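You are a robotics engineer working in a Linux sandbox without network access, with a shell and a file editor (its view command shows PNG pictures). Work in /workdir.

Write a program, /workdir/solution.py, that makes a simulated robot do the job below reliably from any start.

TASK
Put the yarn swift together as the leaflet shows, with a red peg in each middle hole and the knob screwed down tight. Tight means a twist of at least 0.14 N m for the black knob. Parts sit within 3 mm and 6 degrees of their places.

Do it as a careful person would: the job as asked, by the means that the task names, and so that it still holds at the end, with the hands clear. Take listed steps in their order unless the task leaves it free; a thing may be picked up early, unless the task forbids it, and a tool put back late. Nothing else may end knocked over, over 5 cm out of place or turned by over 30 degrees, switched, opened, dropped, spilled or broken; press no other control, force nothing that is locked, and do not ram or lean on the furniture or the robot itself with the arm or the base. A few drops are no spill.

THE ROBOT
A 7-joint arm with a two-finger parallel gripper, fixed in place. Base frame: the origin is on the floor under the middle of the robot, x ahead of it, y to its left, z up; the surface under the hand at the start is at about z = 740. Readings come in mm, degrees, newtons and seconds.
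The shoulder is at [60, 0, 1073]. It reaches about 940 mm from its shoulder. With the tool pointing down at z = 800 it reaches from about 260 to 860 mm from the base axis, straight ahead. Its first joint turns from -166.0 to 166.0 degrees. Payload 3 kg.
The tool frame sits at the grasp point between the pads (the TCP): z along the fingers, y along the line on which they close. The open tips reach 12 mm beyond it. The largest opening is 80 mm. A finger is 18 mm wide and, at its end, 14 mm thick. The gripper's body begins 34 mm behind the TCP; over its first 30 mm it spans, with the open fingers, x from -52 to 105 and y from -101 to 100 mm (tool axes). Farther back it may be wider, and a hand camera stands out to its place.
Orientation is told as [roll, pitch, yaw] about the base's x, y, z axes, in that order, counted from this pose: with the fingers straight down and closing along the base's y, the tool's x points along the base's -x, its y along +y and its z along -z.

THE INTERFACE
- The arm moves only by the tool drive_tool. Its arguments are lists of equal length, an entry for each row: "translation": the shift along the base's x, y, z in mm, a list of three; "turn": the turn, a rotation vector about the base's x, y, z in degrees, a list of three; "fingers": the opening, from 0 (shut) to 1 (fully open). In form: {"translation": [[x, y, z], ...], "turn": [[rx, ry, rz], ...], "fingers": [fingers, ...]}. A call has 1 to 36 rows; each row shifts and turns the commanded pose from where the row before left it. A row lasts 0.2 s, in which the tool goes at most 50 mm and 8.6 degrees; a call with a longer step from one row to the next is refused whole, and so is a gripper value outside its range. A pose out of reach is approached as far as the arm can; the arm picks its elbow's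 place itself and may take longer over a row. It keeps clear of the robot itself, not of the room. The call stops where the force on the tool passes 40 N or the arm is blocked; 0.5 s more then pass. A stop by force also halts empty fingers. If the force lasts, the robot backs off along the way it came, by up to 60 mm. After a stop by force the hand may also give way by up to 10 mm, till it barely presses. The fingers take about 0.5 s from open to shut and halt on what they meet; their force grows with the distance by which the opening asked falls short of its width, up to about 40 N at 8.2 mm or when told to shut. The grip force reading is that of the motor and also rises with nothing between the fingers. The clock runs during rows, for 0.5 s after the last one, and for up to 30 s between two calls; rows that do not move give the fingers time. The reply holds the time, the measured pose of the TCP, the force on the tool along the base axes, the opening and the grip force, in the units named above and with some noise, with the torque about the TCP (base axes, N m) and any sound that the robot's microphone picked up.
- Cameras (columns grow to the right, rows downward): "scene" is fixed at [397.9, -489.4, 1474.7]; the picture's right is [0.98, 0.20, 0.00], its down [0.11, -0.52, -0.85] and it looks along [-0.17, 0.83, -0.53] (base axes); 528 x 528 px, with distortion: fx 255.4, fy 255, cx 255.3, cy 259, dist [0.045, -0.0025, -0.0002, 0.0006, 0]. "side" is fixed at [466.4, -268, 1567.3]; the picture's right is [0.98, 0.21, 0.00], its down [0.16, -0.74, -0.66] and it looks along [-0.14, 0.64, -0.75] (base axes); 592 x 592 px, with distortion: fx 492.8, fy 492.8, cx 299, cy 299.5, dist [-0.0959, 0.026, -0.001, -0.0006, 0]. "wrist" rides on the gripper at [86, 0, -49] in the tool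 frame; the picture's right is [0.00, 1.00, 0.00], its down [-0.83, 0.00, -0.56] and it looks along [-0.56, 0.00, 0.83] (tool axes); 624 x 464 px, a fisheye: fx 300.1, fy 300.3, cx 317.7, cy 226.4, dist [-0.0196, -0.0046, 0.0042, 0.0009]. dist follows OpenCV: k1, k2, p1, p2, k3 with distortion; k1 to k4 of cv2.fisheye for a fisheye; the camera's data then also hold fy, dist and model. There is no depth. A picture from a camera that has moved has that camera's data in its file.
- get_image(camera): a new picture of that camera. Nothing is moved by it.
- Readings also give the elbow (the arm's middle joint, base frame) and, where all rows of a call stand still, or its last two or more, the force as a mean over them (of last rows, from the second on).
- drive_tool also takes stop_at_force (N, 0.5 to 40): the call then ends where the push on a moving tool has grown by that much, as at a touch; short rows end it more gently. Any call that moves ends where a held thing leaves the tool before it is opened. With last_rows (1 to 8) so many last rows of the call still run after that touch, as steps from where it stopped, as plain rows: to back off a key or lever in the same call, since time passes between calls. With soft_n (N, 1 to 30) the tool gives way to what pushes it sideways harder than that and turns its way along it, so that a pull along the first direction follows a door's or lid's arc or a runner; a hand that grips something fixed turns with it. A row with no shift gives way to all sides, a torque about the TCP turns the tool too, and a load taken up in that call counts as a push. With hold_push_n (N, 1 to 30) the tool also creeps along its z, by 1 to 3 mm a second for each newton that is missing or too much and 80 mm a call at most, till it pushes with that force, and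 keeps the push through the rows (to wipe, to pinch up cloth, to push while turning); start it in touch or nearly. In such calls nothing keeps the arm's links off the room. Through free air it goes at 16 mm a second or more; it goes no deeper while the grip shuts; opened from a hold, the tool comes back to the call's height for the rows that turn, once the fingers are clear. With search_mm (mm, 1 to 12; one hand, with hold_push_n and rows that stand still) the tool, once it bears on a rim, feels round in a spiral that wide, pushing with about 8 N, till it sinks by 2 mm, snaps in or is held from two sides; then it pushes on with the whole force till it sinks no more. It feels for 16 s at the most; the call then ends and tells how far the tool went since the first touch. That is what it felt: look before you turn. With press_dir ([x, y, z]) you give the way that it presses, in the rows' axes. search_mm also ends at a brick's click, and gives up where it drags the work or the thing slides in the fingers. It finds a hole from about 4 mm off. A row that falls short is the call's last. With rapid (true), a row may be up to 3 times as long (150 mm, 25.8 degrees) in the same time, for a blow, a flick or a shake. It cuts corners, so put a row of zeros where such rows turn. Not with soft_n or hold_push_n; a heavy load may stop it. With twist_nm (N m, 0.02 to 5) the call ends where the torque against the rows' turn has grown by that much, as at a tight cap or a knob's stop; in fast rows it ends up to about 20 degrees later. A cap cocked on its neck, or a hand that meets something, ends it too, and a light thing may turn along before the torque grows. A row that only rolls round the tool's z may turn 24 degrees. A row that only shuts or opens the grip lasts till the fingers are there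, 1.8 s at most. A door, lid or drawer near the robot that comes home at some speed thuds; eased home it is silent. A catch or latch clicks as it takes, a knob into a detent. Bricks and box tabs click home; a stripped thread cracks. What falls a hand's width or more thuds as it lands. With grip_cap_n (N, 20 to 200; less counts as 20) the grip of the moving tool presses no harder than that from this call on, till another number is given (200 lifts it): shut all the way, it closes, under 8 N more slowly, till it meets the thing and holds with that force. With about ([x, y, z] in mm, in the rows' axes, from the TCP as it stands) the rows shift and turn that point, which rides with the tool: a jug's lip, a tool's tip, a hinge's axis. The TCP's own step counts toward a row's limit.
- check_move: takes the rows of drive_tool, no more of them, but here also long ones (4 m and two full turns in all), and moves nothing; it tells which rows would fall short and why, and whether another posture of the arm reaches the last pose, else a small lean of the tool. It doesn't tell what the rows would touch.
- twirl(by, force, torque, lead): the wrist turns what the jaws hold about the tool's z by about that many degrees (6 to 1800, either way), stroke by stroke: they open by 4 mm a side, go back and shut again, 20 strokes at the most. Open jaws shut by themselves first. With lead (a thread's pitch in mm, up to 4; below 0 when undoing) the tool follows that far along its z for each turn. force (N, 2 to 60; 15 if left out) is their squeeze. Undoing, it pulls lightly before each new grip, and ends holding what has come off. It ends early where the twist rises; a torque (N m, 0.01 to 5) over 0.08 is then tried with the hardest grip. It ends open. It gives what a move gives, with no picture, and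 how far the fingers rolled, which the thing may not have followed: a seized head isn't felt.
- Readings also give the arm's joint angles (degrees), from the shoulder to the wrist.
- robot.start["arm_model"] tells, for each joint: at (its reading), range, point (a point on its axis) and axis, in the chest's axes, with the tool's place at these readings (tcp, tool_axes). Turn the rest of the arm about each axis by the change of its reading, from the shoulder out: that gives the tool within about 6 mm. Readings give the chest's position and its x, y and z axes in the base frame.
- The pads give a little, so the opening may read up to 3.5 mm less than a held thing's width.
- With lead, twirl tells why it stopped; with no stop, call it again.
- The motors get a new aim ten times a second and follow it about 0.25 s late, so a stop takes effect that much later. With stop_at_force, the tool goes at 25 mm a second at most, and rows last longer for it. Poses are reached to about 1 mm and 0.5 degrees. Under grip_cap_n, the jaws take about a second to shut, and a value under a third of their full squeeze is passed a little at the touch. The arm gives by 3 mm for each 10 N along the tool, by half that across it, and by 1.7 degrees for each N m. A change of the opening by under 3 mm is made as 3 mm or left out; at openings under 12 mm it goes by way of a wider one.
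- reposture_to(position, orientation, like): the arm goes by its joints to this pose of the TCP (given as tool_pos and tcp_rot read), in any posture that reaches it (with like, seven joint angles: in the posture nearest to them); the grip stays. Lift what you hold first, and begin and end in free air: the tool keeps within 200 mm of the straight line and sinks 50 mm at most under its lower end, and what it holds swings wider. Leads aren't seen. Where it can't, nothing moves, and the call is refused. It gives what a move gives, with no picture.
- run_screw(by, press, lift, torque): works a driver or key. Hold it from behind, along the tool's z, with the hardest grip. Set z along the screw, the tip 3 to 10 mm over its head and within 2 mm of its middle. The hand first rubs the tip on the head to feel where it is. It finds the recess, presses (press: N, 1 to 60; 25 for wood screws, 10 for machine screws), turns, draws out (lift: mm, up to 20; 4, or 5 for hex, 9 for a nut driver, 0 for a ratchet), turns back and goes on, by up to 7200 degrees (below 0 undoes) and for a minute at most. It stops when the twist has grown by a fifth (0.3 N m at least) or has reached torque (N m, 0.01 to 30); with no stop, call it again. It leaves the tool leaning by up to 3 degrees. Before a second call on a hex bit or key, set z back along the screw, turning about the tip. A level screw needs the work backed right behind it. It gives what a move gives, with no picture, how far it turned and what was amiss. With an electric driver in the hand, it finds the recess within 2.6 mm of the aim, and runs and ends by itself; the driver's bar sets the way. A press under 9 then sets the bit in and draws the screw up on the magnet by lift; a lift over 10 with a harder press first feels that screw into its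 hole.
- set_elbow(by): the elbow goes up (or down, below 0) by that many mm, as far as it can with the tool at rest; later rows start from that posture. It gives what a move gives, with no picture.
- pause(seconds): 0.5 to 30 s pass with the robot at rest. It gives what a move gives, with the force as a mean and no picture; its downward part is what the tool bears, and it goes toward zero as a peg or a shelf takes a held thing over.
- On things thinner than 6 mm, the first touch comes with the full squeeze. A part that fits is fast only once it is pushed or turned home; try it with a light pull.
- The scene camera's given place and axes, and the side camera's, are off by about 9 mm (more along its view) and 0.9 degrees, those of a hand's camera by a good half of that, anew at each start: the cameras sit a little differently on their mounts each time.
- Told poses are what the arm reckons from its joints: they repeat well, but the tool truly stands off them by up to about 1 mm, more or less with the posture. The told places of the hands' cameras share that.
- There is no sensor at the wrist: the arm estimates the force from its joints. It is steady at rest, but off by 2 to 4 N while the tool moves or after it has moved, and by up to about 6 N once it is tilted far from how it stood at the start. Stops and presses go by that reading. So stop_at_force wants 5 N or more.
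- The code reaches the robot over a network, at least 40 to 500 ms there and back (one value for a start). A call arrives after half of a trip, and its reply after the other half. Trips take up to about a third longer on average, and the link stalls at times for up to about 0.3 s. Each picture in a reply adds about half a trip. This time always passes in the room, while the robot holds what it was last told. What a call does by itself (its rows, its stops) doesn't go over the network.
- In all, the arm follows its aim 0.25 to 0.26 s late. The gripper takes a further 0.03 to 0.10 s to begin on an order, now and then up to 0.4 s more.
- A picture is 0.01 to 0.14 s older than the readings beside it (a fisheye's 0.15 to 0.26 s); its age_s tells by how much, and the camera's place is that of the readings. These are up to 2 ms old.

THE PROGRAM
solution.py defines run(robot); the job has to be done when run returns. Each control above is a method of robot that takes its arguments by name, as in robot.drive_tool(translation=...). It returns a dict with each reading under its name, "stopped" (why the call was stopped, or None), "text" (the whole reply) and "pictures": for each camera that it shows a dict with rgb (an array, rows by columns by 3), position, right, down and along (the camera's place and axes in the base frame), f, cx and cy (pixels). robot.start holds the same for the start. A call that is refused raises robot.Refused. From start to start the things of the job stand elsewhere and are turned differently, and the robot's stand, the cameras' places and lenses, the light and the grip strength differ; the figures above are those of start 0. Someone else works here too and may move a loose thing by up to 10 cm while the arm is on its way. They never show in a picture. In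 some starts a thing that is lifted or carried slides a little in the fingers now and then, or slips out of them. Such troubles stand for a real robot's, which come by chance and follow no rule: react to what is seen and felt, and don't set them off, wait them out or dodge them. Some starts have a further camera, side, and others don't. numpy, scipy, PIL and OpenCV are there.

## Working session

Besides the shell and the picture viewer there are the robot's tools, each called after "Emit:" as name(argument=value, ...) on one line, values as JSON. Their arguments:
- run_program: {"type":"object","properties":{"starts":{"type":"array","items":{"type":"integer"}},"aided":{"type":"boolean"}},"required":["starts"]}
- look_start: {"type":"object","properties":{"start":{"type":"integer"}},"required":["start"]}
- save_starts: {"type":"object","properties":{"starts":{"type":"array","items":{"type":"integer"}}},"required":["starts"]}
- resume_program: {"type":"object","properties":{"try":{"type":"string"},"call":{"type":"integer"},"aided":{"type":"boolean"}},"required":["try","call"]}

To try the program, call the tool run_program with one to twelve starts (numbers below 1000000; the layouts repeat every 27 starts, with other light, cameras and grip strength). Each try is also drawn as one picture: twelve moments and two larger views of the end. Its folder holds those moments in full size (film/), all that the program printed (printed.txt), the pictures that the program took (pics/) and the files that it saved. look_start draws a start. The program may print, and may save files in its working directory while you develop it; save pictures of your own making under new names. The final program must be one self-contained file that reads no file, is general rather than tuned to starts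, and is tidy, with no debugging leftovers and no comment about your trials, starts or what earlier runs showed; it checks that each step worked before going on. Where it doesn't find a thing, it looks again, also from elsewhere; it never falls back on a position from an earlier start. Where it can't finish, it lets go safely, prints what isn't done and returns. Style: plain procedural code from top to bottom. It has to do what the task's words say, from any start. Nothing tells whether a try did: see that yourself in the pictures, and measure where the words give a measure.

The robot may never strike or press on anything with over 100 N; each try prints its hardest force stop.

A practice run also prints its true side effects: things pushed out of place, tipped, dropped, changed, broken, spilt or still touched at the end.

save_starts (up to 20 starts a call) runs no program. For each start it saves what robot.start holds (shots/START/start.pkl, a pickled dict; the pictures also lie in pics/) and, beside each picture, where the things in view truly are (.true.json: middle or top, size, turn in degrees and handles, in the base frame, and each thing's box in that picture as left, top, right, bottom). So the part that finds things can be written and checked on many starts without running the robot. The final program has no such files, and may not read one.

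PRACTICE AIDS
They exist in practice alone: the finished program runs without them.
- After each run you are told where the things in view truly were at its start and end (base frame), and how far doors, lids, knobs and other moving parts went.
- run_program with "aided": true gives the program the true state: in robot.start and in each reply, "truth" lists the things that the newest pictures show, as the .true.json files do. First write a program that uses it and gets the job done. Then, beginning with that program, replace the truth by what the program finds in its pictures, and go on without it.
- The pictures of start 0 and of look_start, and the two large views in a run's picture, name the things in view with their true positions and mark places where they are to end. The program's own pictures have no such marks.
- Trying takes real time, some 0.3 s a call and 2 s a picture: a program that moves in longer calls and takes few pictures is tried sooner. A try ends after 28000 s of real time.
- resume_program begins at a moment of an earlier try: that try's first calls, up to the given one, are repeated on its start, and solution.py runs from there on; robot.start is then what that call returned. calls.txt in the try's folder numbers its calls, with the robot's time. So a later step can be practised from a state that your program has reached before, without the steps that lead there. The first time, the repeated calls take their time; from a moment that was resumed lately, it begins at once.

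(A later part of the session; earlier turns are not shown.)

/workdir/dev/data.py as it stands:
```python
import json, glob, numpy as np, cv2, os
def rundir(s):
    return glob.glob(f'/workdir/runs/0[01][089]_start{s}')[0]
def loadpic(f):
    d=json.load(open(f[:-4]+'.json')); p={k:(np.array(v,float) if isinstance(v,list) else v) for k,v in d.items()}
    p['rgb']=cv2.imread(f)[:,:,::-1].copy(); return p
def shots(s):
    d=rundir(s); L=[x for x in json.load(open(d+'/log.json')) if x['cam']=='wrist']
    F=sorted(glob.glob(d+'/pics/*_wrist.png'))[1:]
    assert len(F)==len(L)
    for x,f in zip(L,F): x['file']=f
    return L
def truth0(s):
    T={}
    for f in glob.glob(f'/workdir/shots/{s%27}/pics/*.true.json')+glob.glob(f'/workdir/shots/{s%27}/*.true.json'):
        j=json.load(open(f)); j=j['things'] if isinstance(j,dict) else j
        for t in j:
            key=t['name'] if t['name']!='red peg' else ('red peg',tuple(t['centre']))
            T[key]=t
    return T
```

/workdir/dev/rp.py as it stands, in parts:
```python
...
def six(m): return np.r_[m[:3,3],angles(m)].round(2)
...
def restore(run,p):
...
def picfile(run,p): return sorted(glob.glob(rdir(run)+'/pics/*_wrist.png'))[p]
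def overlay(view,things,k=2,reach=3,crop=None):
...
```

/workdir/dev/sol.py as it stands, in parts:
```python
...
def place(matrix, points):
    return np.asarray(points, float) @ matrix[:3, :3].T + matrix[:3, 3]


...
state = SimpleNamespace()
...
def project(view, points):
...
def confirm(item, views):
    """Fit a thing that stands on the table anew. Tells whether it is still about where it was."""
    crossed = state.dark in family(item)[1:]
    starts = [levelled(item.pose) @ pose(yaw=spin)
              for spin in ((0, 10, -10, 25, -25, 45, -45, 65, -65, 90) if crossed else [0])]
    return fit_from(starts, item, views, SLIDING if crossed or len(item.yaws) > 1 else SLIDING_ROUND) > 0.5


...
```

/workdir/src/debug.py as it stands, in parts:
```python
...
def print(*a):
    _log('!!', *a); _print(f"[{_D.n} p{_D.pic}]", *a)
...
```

```bash
cd /workdir && dev/lg 015_start20 18 40 260; echo; dev/lg 015_start7 64 88 200
```

```text
[19 p6 38s] calibrate 0.91 table 739.77 [-7.94 -0.27 8.82 -0.41 -0.32 -0.2 ]
[19 p6 38s] fit foot 3 q 0.96 [536.74 513.11 739.47 -0. 0. 3.37] 
[19 p6 38s] fit dark arm 3 q 0.75 [384.17 821.57 738.6 0. 0. 41.93] 
[19 p6 38s] fit pale arm 3 q 0.91 [736.09 339.64 739.06 -0. -0. 55.48] 
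[19 p6 38s] fit leaflet 3 q 0.91 [791.41 636.78 740.48 0. 0. -46.17] 
[19 p6 38s] fit peg block 3 q 0.95 [816.45 162.02 739.33 -0. 0. 140.47] 
[19 p6 38s] stencil ['brass'] [(0.89, [360.0, 576.0, 0.0]), (0.01, [740.0, -56.0, 0.0]), (0.01, [984.0, -248.0, 0.0])]
[19 p6 38s] fit collar 3 q 0.95 [358.79 577.07 738.96 0. 0. -0.89] 
[19 p6 38s] fit collar 3 q 0.31 [748.6 -48.7 739.57 -0. 0. 0.63] 
[19 p6 38s] fit collar 3 q 0.22 [1017.3 -253.51 740.58 -0. -0. 0.19] 
[19 p6 38s] stencil ['black'] [(0.9, [256.0, 560.0, 0.0]), (0.66, [936.0, -192.0, 0.0]), (0.64, [976.0, -212.0, 0.0])]
[19 p6 38s] fit knob 3 q 0.82 [257.01 558.57 738.83 0. -0. -0.51] 
[19 p6 38s] fit knob 3 q 0.29 [ 936.76 -193.32 739.85 -0. 0. -0.36] 
[19 p6 38s] fit knob 3 q 0.26 [ 976.77 -216.96 739.87 -0. -0. -0.45] 
[19 p6 38s] == shift foot (np.float64(506.735438546336), np.float64(468.1074590599344))
[19 p6 38s] == pick foot 
[19 p6 38s] plan_grip foot (np.float64(2.5808470034986466), (0, 64, 0), 75) 0.1s
[19 p6 38s] route [[679, 27, 900, 25, 90], [679, 27, 900, 25, 90], [700, 47, 863, 0, 31], [700, 47, 863, 0, 31]] 0.0s
[20 p6 42s] > drive 8 [537.6, 513.8, 864.0] [0.0, 0.0, 78.3] F [0.6, 0.7, -0.5] gap 29.7 
[22 p7 43s] fit foot 1 q 0.88 [535.94 514.56 739.49 -0. 0. 78.37] err [-1.1 1.6 -0.5] tilt 0
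[23 p7 45s] > drive 2 [536.5, 514.7, 843.3] [0.0, 0.0, 78.4] F [0.0, 0.3, -0.7] gap 29.7 
[24 p7 48s] > drive 13 9 [535.7, 514.8, 803.8] [0.0, 0.1, 78.4] F [-0.8, 1.2, -0.4] gap 29.7 
[24 p7 48s] feel False [ 0.2 -0.2 -0.3]
[26 p8 49s] fit foot 1 q 0.88 [536.02 514.64 739.78 -0. -0. 78.37] err [-1. 1.6 -0.2] tilt 0
[27 p8 51s] > drive 1 [535.8, 514.8, 803.9] [0.0, 0.1, 78.4] F [-0.8, 1.2, -0.4] gap 29.7 
[28 p8 52s] > drive 1 [535.6, 513.4, 803.7] [-0.2, 0.1, 78.4] F [-0.9, -1.3, -0.3] gap 9.8 
[29 p8 54s] > drive 6 [535.9, 514.4, 833.2] [-0.2, 0.1, 78.5] F [0.2, 0.9, -19.4] gap 9.8 
[31 p9 55s] fit foot 1 held q 0.88 [ 1.24 0.37 -64.34 -0.11 -0.29 0.01] err [-0.7 0.7 -0.5] tilt 0
[31 p9 55s] == set_down
[31 p9 55s] best_turn 75
[31 p9 55s] route [[701, 47, 833, 0, 31], [701, 47, 833, 0, 31], [647, 46, 829, 0, 32], [647, 46, 829, 0, 32]] 0.0s
[32 p9 57s] > drive 4 [509.5, 467.6, 833.7] [-0.3, -0.1, 78.5] F [-0.4, 0.8, -1.6] gap 8.0 {'stopped': 'row 4: the force on the tool passed its limit at 40 N (the readings are from after the stop); the commanded pose is now the measured one
[32 p9 57s] !! Setback: the arm was stopped on its way: row 4: the force on the tool passed its limit at 40 N (the readings are from after the stop); the commanded pose is now the measured one
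[32 p9 57s] == regroup
[32 p9 57s] route [[649, 46, 834, 0, 32], [649, 46, 834, 0, 32], [470, 16, 1150, 0, 0], [470, 16, 1150, 0, 0]] 0.0s
[33 p9 62s] > drive 21 [510.7, 131.0, 1149.2] [0.0, -0.3, 15.9] F [0.3, -0.3, -0.7] gap 0.0 {'stops so far': '1, the hardest at 40 N'}
[33 p9 62s] !! Setback: the foot is not in the fingers
[33 p9 62s] == regroup
[33 p9 62s] route [[469, 16, 1149, 0, 0], [469, 16, 1149, 0, 0], [470, -14, 1150, 0, 0], [470, -14, 1150, 0, 0]] 0.0s
[34 p9 65s] > drive 8 [515.7, -111.8, 1149.9] [0.0, 0.0, -13.8] F [0.4, 1.6, -1.7] gap 0.0 {'stops so far': '1, the hardest at 40 N'}
[36 p10 66s] route [[470, -14, 1150, 0, 0], [470, -14, 1150, 0, 0], [470, 16, 1150, 0, 0], [470, 16, 1150, 0, 0]] 0.0s
[37 p10 69s] > drive 8 [511.4, 132.0, 1150.0] [0.0, 0.2, 16.4] F [0.0, -0.6, -1.0] gap 0.0 {'stops so far': '1, the hardest at 40 N'}
[39 p11 70s] route [[470, 16, 1150, 0, 0], [470, 16, 1150, 0, 0], [470, 46, 1150, 0, 0], [470, 46, 1150, 0, 0]] 0.0s
[40 p11 73s] > drive 8 [384.8, 339.6, 1150.1] [-0.1, 0.2, 46.3] F [0.7, -0.6, -0.7] gap 0.0 {'stops so far': '1, the hardest at 40 N'}

[64 p18 106s] > drive 16 12 [706.6, -32.4, 791.2] [-0.2, 1.1, 32.7] F [-0.4, 0.2, 3.4] gap 36.1 
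[64 p18 106s] feel False [-0.4 -0.7 -1.7]
[64 p18 106s] == leave_seated collar 
[65 p18 107s] > drive 1 [705.6, -33.1, 790.0] [-0.2, 1.1, 32.7] F [-0.9, -1.9, 3.1] gap 56.1 
[66 p18 109s] > drive 6 [706.0, -32.7, 849.9] [-0.2, 1.1, 32.7] F [1.0, 0.1, 0.4] gap 56.1 
[68 p19 110s] fit foot 1 q 0.81 [706.06 -32.3 739.7 -0.01 0. 32.72] err [ 0.1 1.7 -0.3] tilt 0
[68 p19 110s] fit collar 1 q 0.67 [706.23 -32.16 773.79 -1.12 -1.82 32.85] err [-0. 0.8 -0.2] tilt 0
[68 p19 110s] cross yaw 130 0.0
[68 p19 110s] == shift knob (np.float64(740.6832228735176), np.float64(218.0218713136852))
[68 p19 110s] == pick knob 
[68 p19 110s] plan_grip knob (np.float64(40.45809303592596), (0, 23, 42), 195) 0.0s
[68 p19 110s] route [[647, -3, 850, 1, 36], [647, -3, 850, 1, 36], [871, 18, 823, 42, 178], [871, 18, 823, 42, 178]] 0.1s
[69 p19 117s] > drive 25 [890.5, 262.4, 823.2] [0.3, 42.1, -164.3] F [0.1, -1.5, 3.3] gap 52.1 
[71 p20 118s] fit knob 1 q 0.75 [ 891.77 263.23 739.04 -0. -0. -164.46] err [-1.2 0.2 -1. ] tilt 0
[72 p20 120s] > drive 2 [891.9, 262.4, 801.8] [0.2, 42.1, -164.3] F [1.2, -1.8, 2.1] gap 52.1 
[73 p20 123s] > drive 13 9 [892.1, 263.6, 762.9] [-0.4, 41.9, -164.7] F [-0.6, -0.1, 2.9] gap 52.1 
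[73 p20 123s] feel False [-0.3 -0.4 -0.9]
[75 p21 124s] fit knob 1 q 0.41 [ 891.06 262.93 737.18 0. -0. -164.46] err [-1.9 -0.1 -2.8] tilt 0
[75 p21 124s] !! Setback: the knob is no longer where it was
[75 p21 124s] == regroup
[75 p21 124s] route [[873, 18, 763, 42, 178], [873, 18, 763, 42, 178], [470, -33, 1150, 0, 0], [470, -33, 1150, 0, 0]] 0.1s
[76 p21 133s] > drive 35 [454.2, -255.7, 1150.7] [-0.2, -0.1, -33.0] F [-1.0, 0.2, 0.6] gap 52.1 
[78 p22 134s] route [[469, -33, 1151, 0, 0], [469, -33, 1151, 0, 0], [470, -3, 1150, 0, 0], [470, -3, 1150, 0, 0]] 0.0s
[79 p22 137s] > drive 8 [530.7, -23.6, 1149.7] [0.2, 0.2, -2.7] F [-0.5, -0.7, 1.6] gap 52.1 
[81 p23 138s] route [[471, -3, 1150, 0, 0], [471, -3, 1150, 0, 0], [470, 27, 1150, 0, 0], [470, 27, 1150, 0, 0]] 0.0s
[82 p23 141s] > drive 8 [477.7, 214.7, 1149.0] [0.0, -0.2, 27.1] F [-1.2, -1.0, 0.9] gap 52.1 
[84 p24 143s] fit foot 3 q 0.90 [705.29 -32.79 740.24 -0. -0. 32.72] 
[84 p24 143s] fit dark arm 3 q 0.94 [579.24 151.65 740.25 0. 0. 87.57] 
[84 p24 143s] fit pale arm 3 q 0.94 [ 511.62 -187.77 739.98 0. -0. 90.36] 
[84 p24 143s] fit leaflet 3 q 0.94 [ 941.45 -177.11 740.65 0. 0. -90.59] 
[84 p24 143s] fit peg block 3 q 0.92 [ 586.14 -331.88 739.26 0. 0. 93.8 ] 
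[84 p24 143s] stencil ['black'] [(0.91, [884.0, 208.0, 0.0]), (0.7, [492.0, -792.0, 0.0]), (0.58, [500.0, -836.0, 0.0])]
[84 p24 143s] fit knob 3 q 0.58 [888.6 209.34 739.65 -0. -0. -0.05] 
[84 p24 143s] fit knob 3 q 0.42 [ 488.76 -792.22 739.82 -0. -0. -0.3 ] 
[84 p24 143s] fit knob 3 q 0.40 [ 492.29 -807.8 739.25 -0. -0. -0.56] 
[84 p24 143s] cross yaw 130 0.6
[84 p24 143s] == shift knob (np.float64(738.5969962448346), np.float64(209.33861978984567))
[84 p24 143s] == pick knob 
[84 p24 143s] plan_grip knob (np.float64(33.65601904731232), (0, 23, 30), 195) 0.0s
[84 p24 143s] route [[470, 27, 1149, 0, 0], [470, 27, 1149, 0, 0], [855, 14, 823, 30, 181], [855, 14, 823, 30, 181]] 0.1s
[85 p24 150s] > drive 26 [888.7, 209.1, 821.2] [0.0, 30.2, -164.9] F [0.1, -1.0, 1.8] gap 52.1 
[87 p25 151s] fit knob 1 q 0.30 [ 890.55 209.87 738.24 -0. -0. -165.05] err [-1.5 -1.1 -3.8] tilt 90
[87 p25 151s] !! Setback: the knob is no longer where it was
[87 p25 151s] == regroup
[87 p25 151s] route [[855, 14, 822, 30, 181], [855, 14, 822, 30, 181], [470, -33, 1150, 0, 0], [470, -33, 1150, 0, 0]] 0.1s
[88 p25 160s] > drive 34 [454.5, -255.7, 1148.7] [-0.2, -0.2, -32.9] F [0.3, 0.4, 0.5] gap 52.1 
```

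```bash
cd /workdir && cat dev/mont.py; cat > /tmp/a.py <<'E'
from rp import *
ims=[cv2.imread(picfile('015_start18',p)) for p in (47,48,49,51,52,53)]
cv2.imwrite('view/a.png',np.vstack([np.hstack(ims[:3]),np.hstack(ims[3:])]))
E
dev/py /tmp/a.py; sed -n 190,200p runs/015_start18/calls.txt | cut -c1-400; ls runs/015_start18 runs/015_start18/film
```

```text
import cv2, numpy as np, sys
def mont(files, cols, out, w=None, labels=None):
    ims=[]
    for i,f in enumerate(files):
        im=cv2.imread(f) if isinstance(f,str) else f.copy()
        if im is None: im=np.zeros((100,100,3),np.uint8)
        if w: im=cv2.resize(im,(w,int(im.shape[0]*w/im.shape[1])),interpolation=cv2.INTER_AREA if w<im.shape[1] else cv2.INTER_CUBIC)
        if labels: cv2.putText(im,str(labels[i]),(4,18),0,0.6,(0,0,255),2)
        ims.append(im)
    H=max(i.shape[0] for i in ims); W=max(i.shape[1] for i in ims)
    rows=(len(ims)+cols-1)//cols
    M=np.zeros((rows*H,cols*W,3),np.uint8)
    for i,im in enumerate(ims):
        M[i//cols*H:i//cols*H+im.shape[0], i%cols*W:i%cols*W+im.shape[1]]=im
    cv2.imwrite(out,M)
if __name__=='__main__':
    mont(sys.argv[4:],int(sys.argv[2]),sys.argv[1],int(sys.argv[3]) or None,[f.split('/')[-1][:-4] for f in sys.argv[4:]])
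190 491.4 s get_image
191 493.1 s drive_tool
192 494.6 s pause
193 495.0 s get_image
194 498.5 s drive_tool
195 499.6 s drive_tool
196 501.0 s drive_tool
197 503.1 s drive_tool
198 504.6 s pause
199 505.0 s get_image
200 509.1 s drive_tool
runs/015_start18:
calls.txt
film
film.png
log.txt
pics
printed.txt
snaps.pkl
solution.py

runs/015_start18/film:
00_0s.png
01_31s.png
02_72s.png
03_95s.png
04_133s.png
05_168s.png
06_234s.png
07_435s.png
08_547s.png
09_683s.png
10_942s.png
11_1069s.png
```

View /workdir/view/a.png

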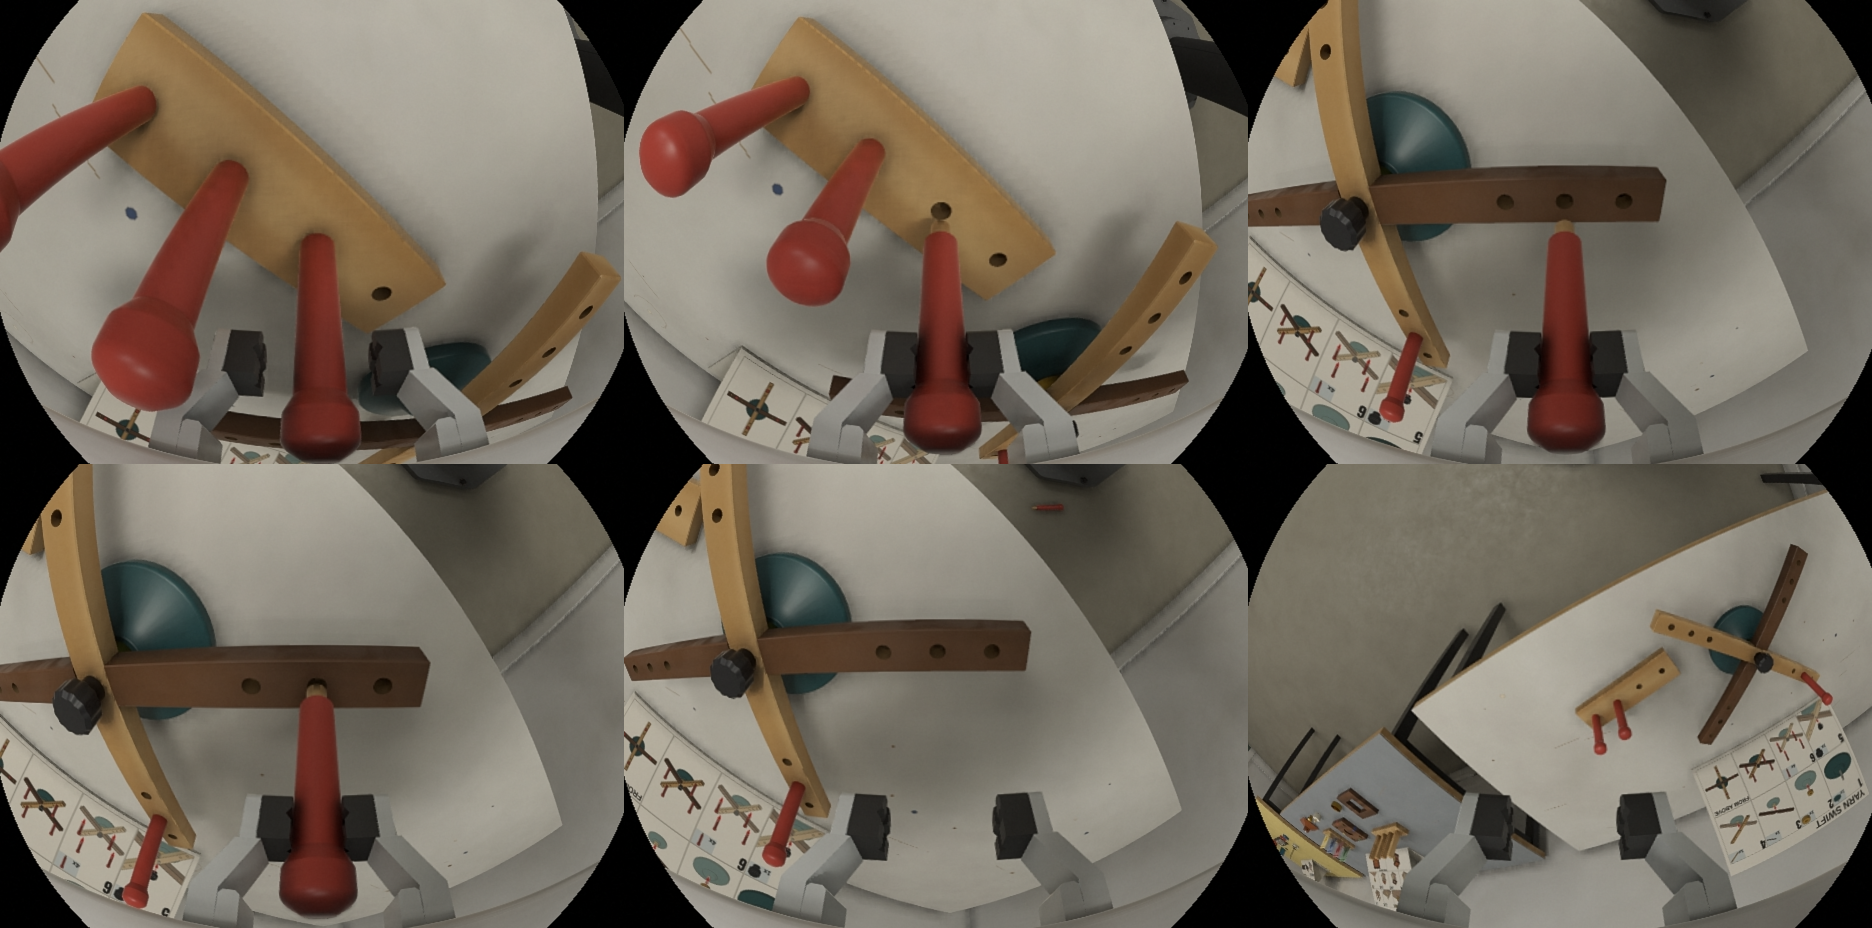

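```bash
cd /workdir && cat > solution.py <<'E'
import numpy as np
def run(robot):
    def show(t,r):
        print(t,r['tool_pos'],r['tcp_rot'],r['wrist_force'],r['finger_gap'],r['finger_force'],r['stopped'])
    def pic():
        r=robot.get_image(camera='wrist')
        print([(t['name'],t['centre'],t['tilt']) for t in r.get('truth',[]) if 'peg' in t['name'] or 'foot' in t['name']])
    show('p',robot.pause(seconds=0.5)); pic()
    for o in (20,24,28,32,36):
        show(o,robot.drive_tool(translation=[[0,0,0]],turn=[[0,0,0]],fingers=[o/80]))
        show('p',robot.pause(seconds=0.5)); pic()
E
```

```text
(no output)
```

Emit:
resume_program(try="015_start18", call=195, aided=true)

```text
start 18: the program ran to its end; ended at 520 s after 17 calls; force stops 0; side effects: none; picture: runs/016_start18/film.png
truly, at the start (base frame, mm): swift foot middle [629.0, 570.0, 781.0], turned 4.0 degrees; brass collar middle [307.0, 770.0, 747.0], turned -29.0 degrees; dark lower arm middle [260.0, 584.0, 750.0], turned -39.0 degrees; pale upper arm middle [580.0, 251.0, 750.0], turned -50.0 degrees; red peg middle [640.0, 323.0, 799.0], turned -35.0 degrees; red peg middle [681.0, 294.0, 799.0], turned -35.0 degrees; red peg middle [722.0, 266.0, 799.0], turned -35.0 degrees; red peg middle [763.0, 237.0, 799.0], turned -35.0 degrees; black knob middle [372.0, 722.0, 755.0], turned 82.0 degrees
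truly, at the end (base frame, mm): swift foot middle [540.0, 462.0, 781.0], turned 13.0 degrees; brass collar middle [540.0, 462.0, 781.0], turned -44.0 degrees; dark lower arm middle [540.0, 462.0, 798.0], turned 0.0 degrees; pale upper arm middle [540.0, 461.0, 798.0], turned -90.0 degrees; red peg middle [539.0, 606.0, 847.0], turned 45.0 degrees; red peg middle [395.0, 463.0, 847.0], turned -45.0 degrees; red peg middle [722.0, 266.0, 799.0], turned -35.0 degrees; red peg middle [763.0, 237.0, 799.0], turned -35.0 degrees; black knob middle [540.0, 462.0, 824.0], turned 69.0 degrees; peg block middle [701.0, 280.0, 749.0], turned -35.0 degrees
p [395.0, 461.9, 873.9] [-0.5, 0.6, 89.6] [-0.7, 1.6, -0.1] 15.5 33.2 None
[('swift foot', [540.0, 462.0, 781.0], 0), ('red peg', [539.0, 607.0, 847.0], 1), ('red peg', [395.0, 463.0, 846.0], 1), ('red peg', [722.0, 266.0, 799.0], 0), ('red peg', [763.0, 237.0, 799.0], 0), ('peg block', [701.0, 280.0, 749.0], 0)]
20 [395.0, 461.9, 873.9] [-0.5, 0.6, 89.6] [-0.7, 1.5, -0.5] 19.6 0.0 None
p [394.9, 461.9, 873.9] [-0.5, 0.6, 89.6] [-0.6, 1.6, -0.7] 19.6 0.1 None
[('swift foot', [540.0, 462.0, 781.0], 0), ('red peg', [539.0, 606.0, 847.0], 0), ('red peg', [396.0, 463.0, 846.0], 2), ('red peg', [722.0, 266.0, 799.0], 0), ('red peg', [763.0, 237.0, 799.0], 0), ('peg block', [701.0, 280.0, 749.0], 0)]
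24 [394.9, 462.0, 873.9] [-0.5, 0.6, 89.6] [-0.7, 1.6, -0.5] 23.7 0.0 None
p [394.9, 461.9, 873.9] [-0.5, 0.6, 89.6] [-0.7, 1.5, -0.5] 23.7 0.0 None
[('swift foot', [540.0, 462.0, 781.0], 0), ('red peg', [539.0, 606.0, 847.0], 0), ('red peg', [397.0, 463.0, 847.0], 3), ('red peg', [722.0, 266.0, 799.0], 0), ('red peg', [763.0, 237.0, 799.0], 0), ('peg block', [701.0, 280.0, 749.0], 0)]
28 [395.0, 462.0, 873.9] [-0.5, 0.6, 89.6] [-0.9, 1.6, -0.7] 27.8 0.1 None
p [394.9, 462.0, 874.0] [-0.5, 0.6, 89.6] [-0.8, 1.6, -0.8] 27.8 0.1 None
[('swift foot', [540.0, 462.0, 781.0], 0), ('red peg', [539.0, 606.0, 847.0], 0), ('red peg', [395.0, 462.0, 847.0], 0), ('red peg', [722.0, 266.0, 799.0], 0), ('red peg', [763.0, 237.0, 799.0], 0), ('peg block', [701.0, 280.0, 749.0], 0)]
32 [394.9, 462.0, 874.0] [-0.5, 0.6, 89.6] [-0.8, 1.6, -0.7] 31.8 0.2 None
p [394.9, 462.0, 874.0] [-0.5, 0.6, 89.6] [-1.0, 1.6, -0.7] 31.8 0.1 None
[('swift foot', [540.0, 462.0, 781.0], 0), ('red peg', [539.0, 606.0, 847.0], 0), ('red peg', [395.0, 463.0, 847.0], 1), ('red peg', [722.0, 266.0, 799.0], 0), ('red peg', [763.0, 237.0, 799.0], 0), ('peg block', [701.0, 280.0, 749.0], 0)]
36 [394.9, 462.0, 873.9] [-0.5, 0.6, 89.6] [-0.9, 1.6, -0.6] 35.5 0.1 None
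p [394.9, 462.0, 873.9] [-0.5, 0.6, 89.6] [-0.9, 1.7, -0.7] 35.5 0.1 None
[('swift foot', [540.0, 462.0, 781.0], 0), ('red peg', [539.0, 606.0, 847.0], 0), ('red peg', [395.0, 463.0, 847.0], 1), ('red peg', [722.0, 266.0, 799.0], 0), ('red peg', [763.0, 237.0, 799.0], 0), ('peg block', [701.0, 280.0, 749.0], 0)]
```

```bash
cd /workdir && ls runs/016_start18/pics | head -30; cat > /tmp/a.py <<'E'
import cv2,glob,numpy as np
F=sorted(glob.glob('runs/016_start18/pics/*_wrist.png'))[-6:]
ims=[cv2.resize(cv2.imread(f)[300:464,220:420],None,fx=3,fy=3,interpolation=cv2.INTER_CUBIC) for f in F]
ims=[(255*(i/255.)**0.6).astype(np.uint8) for i in ims]
cv2.imwrite('view/a.png',np.vstack([np.hstack(ims[:3]),np.hstack(ims[3:])]))
E
python3 /tmp/a.py
```

```text
232_wrist.json
232_wrist.png
235_wrist.json
235_wrist.png
238_wrist.json
238_wrist.png
242_wrist.json
242_wrist.png
245_wrist.json
245_wrist.png
248_wrist.json
248_wrist.png
```

View /workdir/view/a.png

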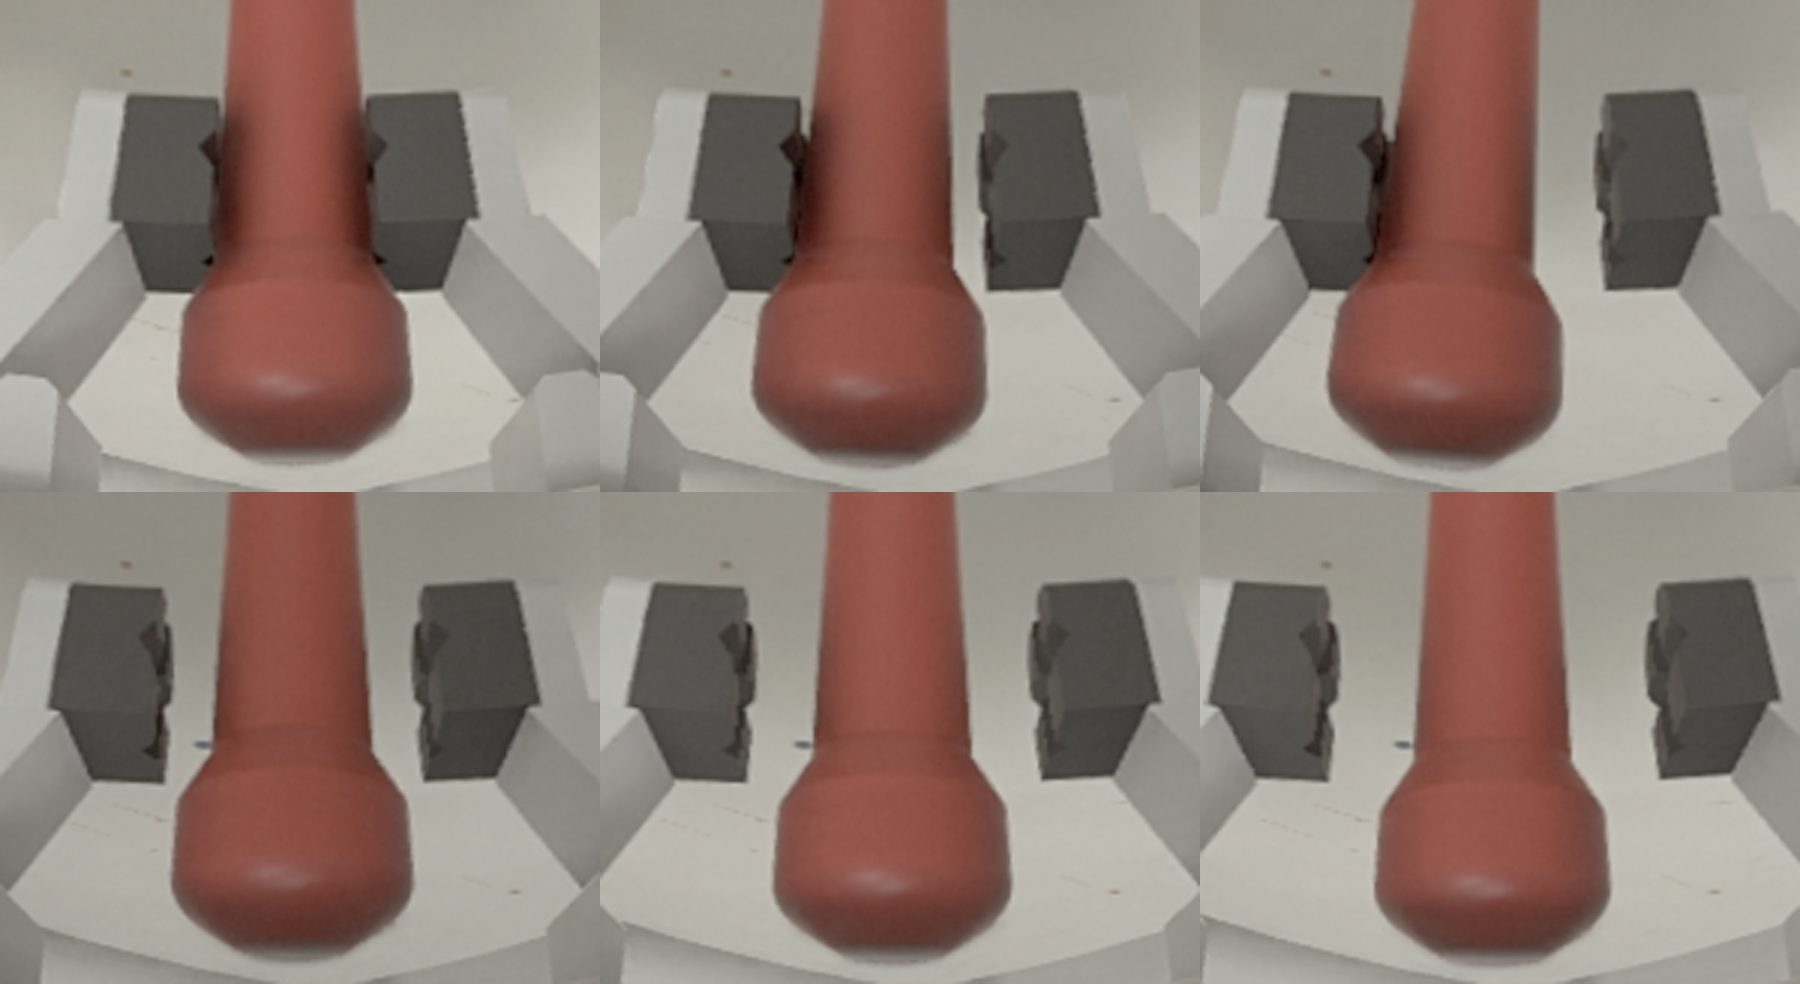

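```bash
cd /workdir && dev/lg 015_start13 100 140 200 | grep -E "knob|Setback"; dev/lg 015_start15 85 245 200 | grep -E "knob 1|Setback|plan_grip" | head -30; cat > /tmp/a.py <<'E'
from rp import *
ims=[]
for run,p in (('015_start7',20),('015_start7',21),('015_start13',29),('015_start13',30),('015_start15',25),('015_start15',26)):
    v=restore(run,p); k=state.knob
    q=confirm(k,[v]); c=project(v,place(k.pose,[(0,0,15)]))[0].astype(int)
    x0=int(np.clip(c[0]-100,0,424)); y0=int(np.clip(c[1]-80,0,304))
    print(run,p,q,six(k.pose))
    ims.append(overlay(v,[k],3,crop=(x0,y0,x0+200,y0+160)))
cv2.imwrite('view/a.png',np.vstack([np.hstack(ims[::2]),np.hstack(ims[1::2])]))
E
dev/py /tmp/a.py
```

```text
[108 p29 160s] == insert knob 
[108 p29 160s] == pick knob 
[108 p29 160s] plan_grip knob (np.float64(5.545528165596748), (0, 23, 0), 315) 0.1s
[111 p30 165s] fit knob 1 q 0.00 [381.16 81.97 740.29 0. 0. -44.99] err [-38.8 81. 0.3] tilt 0
[111 p30 165s] !! Setback: the knob is no longer where it was
[120 p33 177s] fit knob 3 q 0.68 [419.16 1.17 740.38 -0. -0. -0.41] 
[120 p33 177s] fit knob 3 q 0.17 [350.72 183.21 739.93 -0. 0. -0.26] 
[120 p33 177s] fit knob 3 q 0.21 [ 570.65 -844.1 740.03 0. -0. -0.08] 
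[120 p33 177s] == shift knob (np.float64(404.1550305044571), np.float64(136.17242893358002))
[120 p33 177s] == pick knob 
[120 p33 177s] plan_grip knob (np.float64(37.91263975509817), (0, 23, 42), 135) 0.3s
[123 p34 184s] fit knob 1 q 0.74 [419.5 0.88 740.76 -0. -0. 134.59] err [-0.5 -0.1 0.8] tilt 0
[127 p35 190s] fit knob 1 q 0.50 [420.66 1.04 740.74 -0. -0. 134.59] err [0.7 0. 0.7] tilt 0
[127 p35 190s] !! Setback: the knob is no longer where it was
[136 p38 205s] fit knob 3 q 0.68 [419.05 1.14 740.16 -0. 0. -0.02] 
[136 p38 205s] fit knob 3 q 0.21 [350.89 193.43 739.94 -0. 0. -0.27] 
[136 p38 205s] fit knob 3 q 0.21 [ 570.16 -843.93 739.99 0. -0. -0.19] 
[136 p38 205s] == shift knob (np.float64(404.04709811674496), np.float64(136.1429404610766))
[136 p38 205s] == pick knob 
[136 p38 205s] plan_grip knob (np.float64(37.93998861358402), (0, 23, 42), 135) 0.3s
[139 p39 212s] fit knob 1 q 0.69 [419.18 1.49 739.84 -0. -0. 134.98] err [-0.8 0.5 -0.2] tilt 0
[89 p24 168s] plan_grip knob (np.float64(9.531091663274376), (0, 23, 0), 45) 0.1s
[92 p25 173s] fit knob 1 q 0.63 [507.85 630.09 739.88 0. -0. 44.48] err [-0.1 0.1 -0.1] tilt 0
[96 p26 180s] fit knob 1 q 0.47 [507.34 630.17 740.01 -0. 0. 44.48] err [-0.7 0.2 0. ] tilt 0
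[96 p26 180s] !! Setback: the knob is no longer where it was
[105 p29 197s] plan_grip knob (np.float64(9.50455786177622), (0, 23, 0), 45) 0.1s
[108 p30 204s] fit knob 1 q 0.66 [507.61 629.95 740.2 0. -0. 44.33] err [-0.4 -0. 0.2] tilt 0
[112 p31 210s] fit knob 1 q 0.45 [507.71 630.39 740.16 -0. 0. 44.33] err [-0.3 0.4 0.2] tilt 0
[112 p31 210s] !! Setback: the knob is no longer where it was
[121 p34 227s] plan_grip knob (np.float64(9.498505261459208), (0, 23, 0), 45) 0.1s
[124 p35 234s] fit knob 1 q 0.66 [507.79 630.02 740.09 0. -0. 44.27] err [-0.2 0. 0.1] tilt 0
[128 p36 240s] fit knob 1 q 0.46 [507.88 630.42 740.19 0. 0. 44.27] err [-0.1 0.4 0.2] tilt 0
[128 p36 240s] !! Setback: the knob is no longer where it was
[137 p39 257s] plan_grip knob (np.float64(9.477493737489167), (0, 23, 0), 45) 0.1s
[140 p40 263s] fit knob 1 q 0.65 [507.63 630.01 740.22 -0. -0. 44.34] err [-0.4 0. 0.2] tilt 0
[144 p41 270s] fit knob 1 q 0.46 [507.61 630.27 740.02 0. 0. 44.34] err [-0.4 0.3 0. ] tilt 0
[144 p41 270s] !! Setback: the knob is no longer where it was
[153 p44 287s] plan_grip knob (np.float64(9.528788289666187), (0, 23, 0), 45) 0.1s
[156 p45 294s] fit knob 1 q 0.66 [507.51 630.04 740.08 -0. -0. 44.2 ] err [-0.5 0. 0.1] tilt 0
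[160 p46 300s] fit knob 1 q 0.47 [507.57 630.34 740.1 -0. 0. 44.2 ] err [-0.4 0.3 0.1] tilt 0
[160 p46 300s] !! Setback: the knob is no longer where it was
[169 p49 317s] plan_grip knob (np.float64(9.509303762095163), (0, 23, 0), 45) 0.1s
[172 p50 324s] fit knob 1 q 0.66 [507.74 629.89 740.17 -0. -0. 44.26] err [-0.3 -0.1 0.2] tilt 0
[176 p51 330s] fit knob 1 q 0.46 [507.73 630.53 739.9 0. 0. 44.26] err [-0.3 0.5 -0.1] tilt 0
[176 p51 330s] !! Setback: the knob is no longer where it was
[185 p54 347s] plan_grip knob (np.float64(9.51738334779131), (0, 23, 0), 45) 0.1s
[188 p55 354s] fit knob 1 q 0.69 [507.7 630.2 739.99 0. -0. 43.82] err [-0.3 0.2 -0. ] tilt 0
[192 p56 360s] fit knob 1 q 0.46 [507.8 630.31 740.14 -0. -0. 43.82] err [-0.2 0.3 0.1] tilt 0
[192 p56 360s] !! Setback: the knob is no longer where it was
[201 p59 377s] plan_grip knob (np.float64(9.472532604040708), (0, 23, 0), 45) 0.1s
[204 p60 384s] fit knob 1 q 0.67 [507.54 629.81 739.47 0. -0. 44.44] err [-0.5 -0.2 -0.5] tilt 0
015_start7 20 True [ 891.77  263.23  739.04   -0.     -0.   -164.46]
015_start7 21 False [ 891.06  262.93  737.18    0.     -0.   -164.46]
015_start13 29 False [381.16  81.97 740.29   0.    -0.     0.01]
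015_start13 30 False [381.16  81.97 740.29   0.     0.   -44.99]
015_start15 25 True [507.85 630.09 739.88   0.    -0.    44.48]
015_start15 26 False [507.34 630.17 740.01  -0.     0.    44.48]
```

View /workdir/view/a.png

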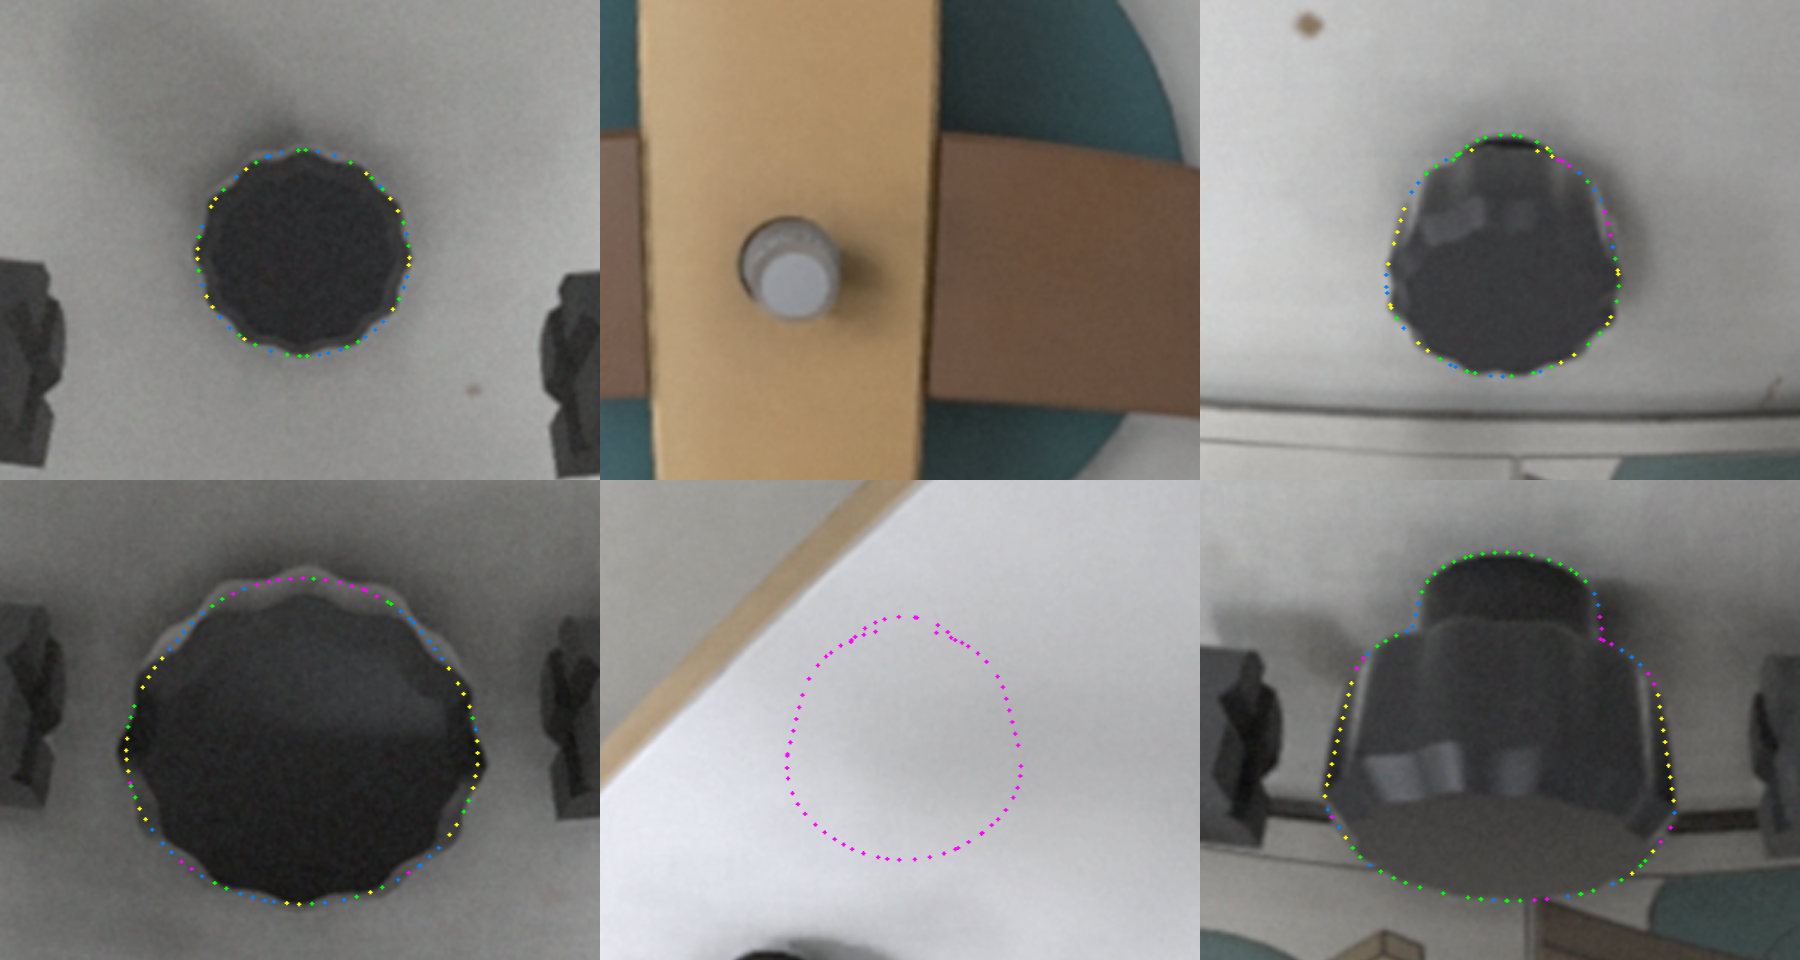

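```bash
cd /workdir && cat > solution.py <<'E'
import numpy as np
def run(robot):
    def show(t,r):
        print(t,r['tool_pos'],r['wrist_force'],r['finger_gap'],r['finger_force'],r['stopped'])
    def pic():
        r=robot.get_image(camera='wrist')
        print([(t['centre'],t['tilt']) for t in r.get('truth',[]) if ('red' in t['name'] and t['centre'][0]<450) or 'foot' in t['name']])
    def go(o,dz=0,n=1):
        show((o,dz),robot.drive_tool(translation=[[0,0,dz/n]]*n,turn=[[0,0,0]]*n,fingers=[o/80]*n)); robot.pause(seconds=0.5); pic()
    go(21); go(21,-3,3); go(26); go(36)
E
```

```text
(no output)
```

Emit:
resume_program(try="015_start18", call=195, aided=true)

```text
start 18: the program ran to its end; ended at 514 s after 12 calls; force stops 0; side effects: none; picture: runs/017_start18/film.png
truly, at the start (base frame, mm): swift foot middle [629.0, 570.0, 781.0], turned 4.0 degrees; brass collar middle [307.0, 770.0, 747.0], turned -29.0 degrees; dark lower arm middle [260.0, 584.0, 750.0], turned -39.0 degrees; pale upper arm middle [580.0, 251.0, 750.0], turned -50.0 degrees; red peg middle [640.0, 323.0, 799.0], turned -35.0 degrees; red peg middle [681.0, 294.0, 799.0], turned -35.0 degrees; red peg middle [722.0, 266.0, 799.0], turned -35.0 degrees; red peg middle [763.0, 237.0, 799.0], turned -35.0 degrees; black knob middle [372.0, 722.0, 755.0], turned 82.0 degrees
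truly, at the end (base frame, mm): swift foot middle [540.0, 462.0, 781.0], turned 13.0 degrees; brass collar middle [540.0, 462.0, 781.0], turned -44.0 degrees; dark lower arm middle [540.0, 462.0, 798.0], turned 0.0 degrees; pale upper arm middle [540.0, 461.0, 798.0], turned -90.0 degrees; red peg middle [540.0, 606.0, 847.0], turned 45.0 degrees; red peg middle [395.0, 463.0, 847.0], turned -45.0 degrees; red peg middle [722.0, 266.0, 799.0], turned -35.0 degrees; red peg middle [763.0, 237.0, 799.0], turned -35.0 degrees; black knob middle [540.0, 462.0, 824.0], turned 69.0 degrees; peg block middle [701.0, 280.0, 749.0], turned -35.0 degrees
(21, 0) [395.0, 462.0, 874.0] [-0.5, 1.0, 0.0] 20.7 0.0 None
[([540.0, 462.0, 781.0], 0), ([396.0, 463.0, 846.0], 2)]
(21, -3) [394.7, 462.6, 871.3] [-2.6, 1.4, 2.8] 20.4 0.0 None
[([540.0, 462.0, 781.0], 0), ([396.0, 463.0, 847.0], 1)]
(26, 0) [395.9, 462.1, 870.6] [-0.1, 1.8, 0.2] 25.5 0.1 None
[([540.0, 462.0, 781.0], 0), ([395.0, 462.0, 847.0], 1)]
(36, 0) [395.9, 462.1, 870.6] [-0.1, 1.9, 0.2] 35.5 0.0 None
[([540.0, 462.0, 781.0], 0), ([395.0, 463.0, 847.0], 0)]
```

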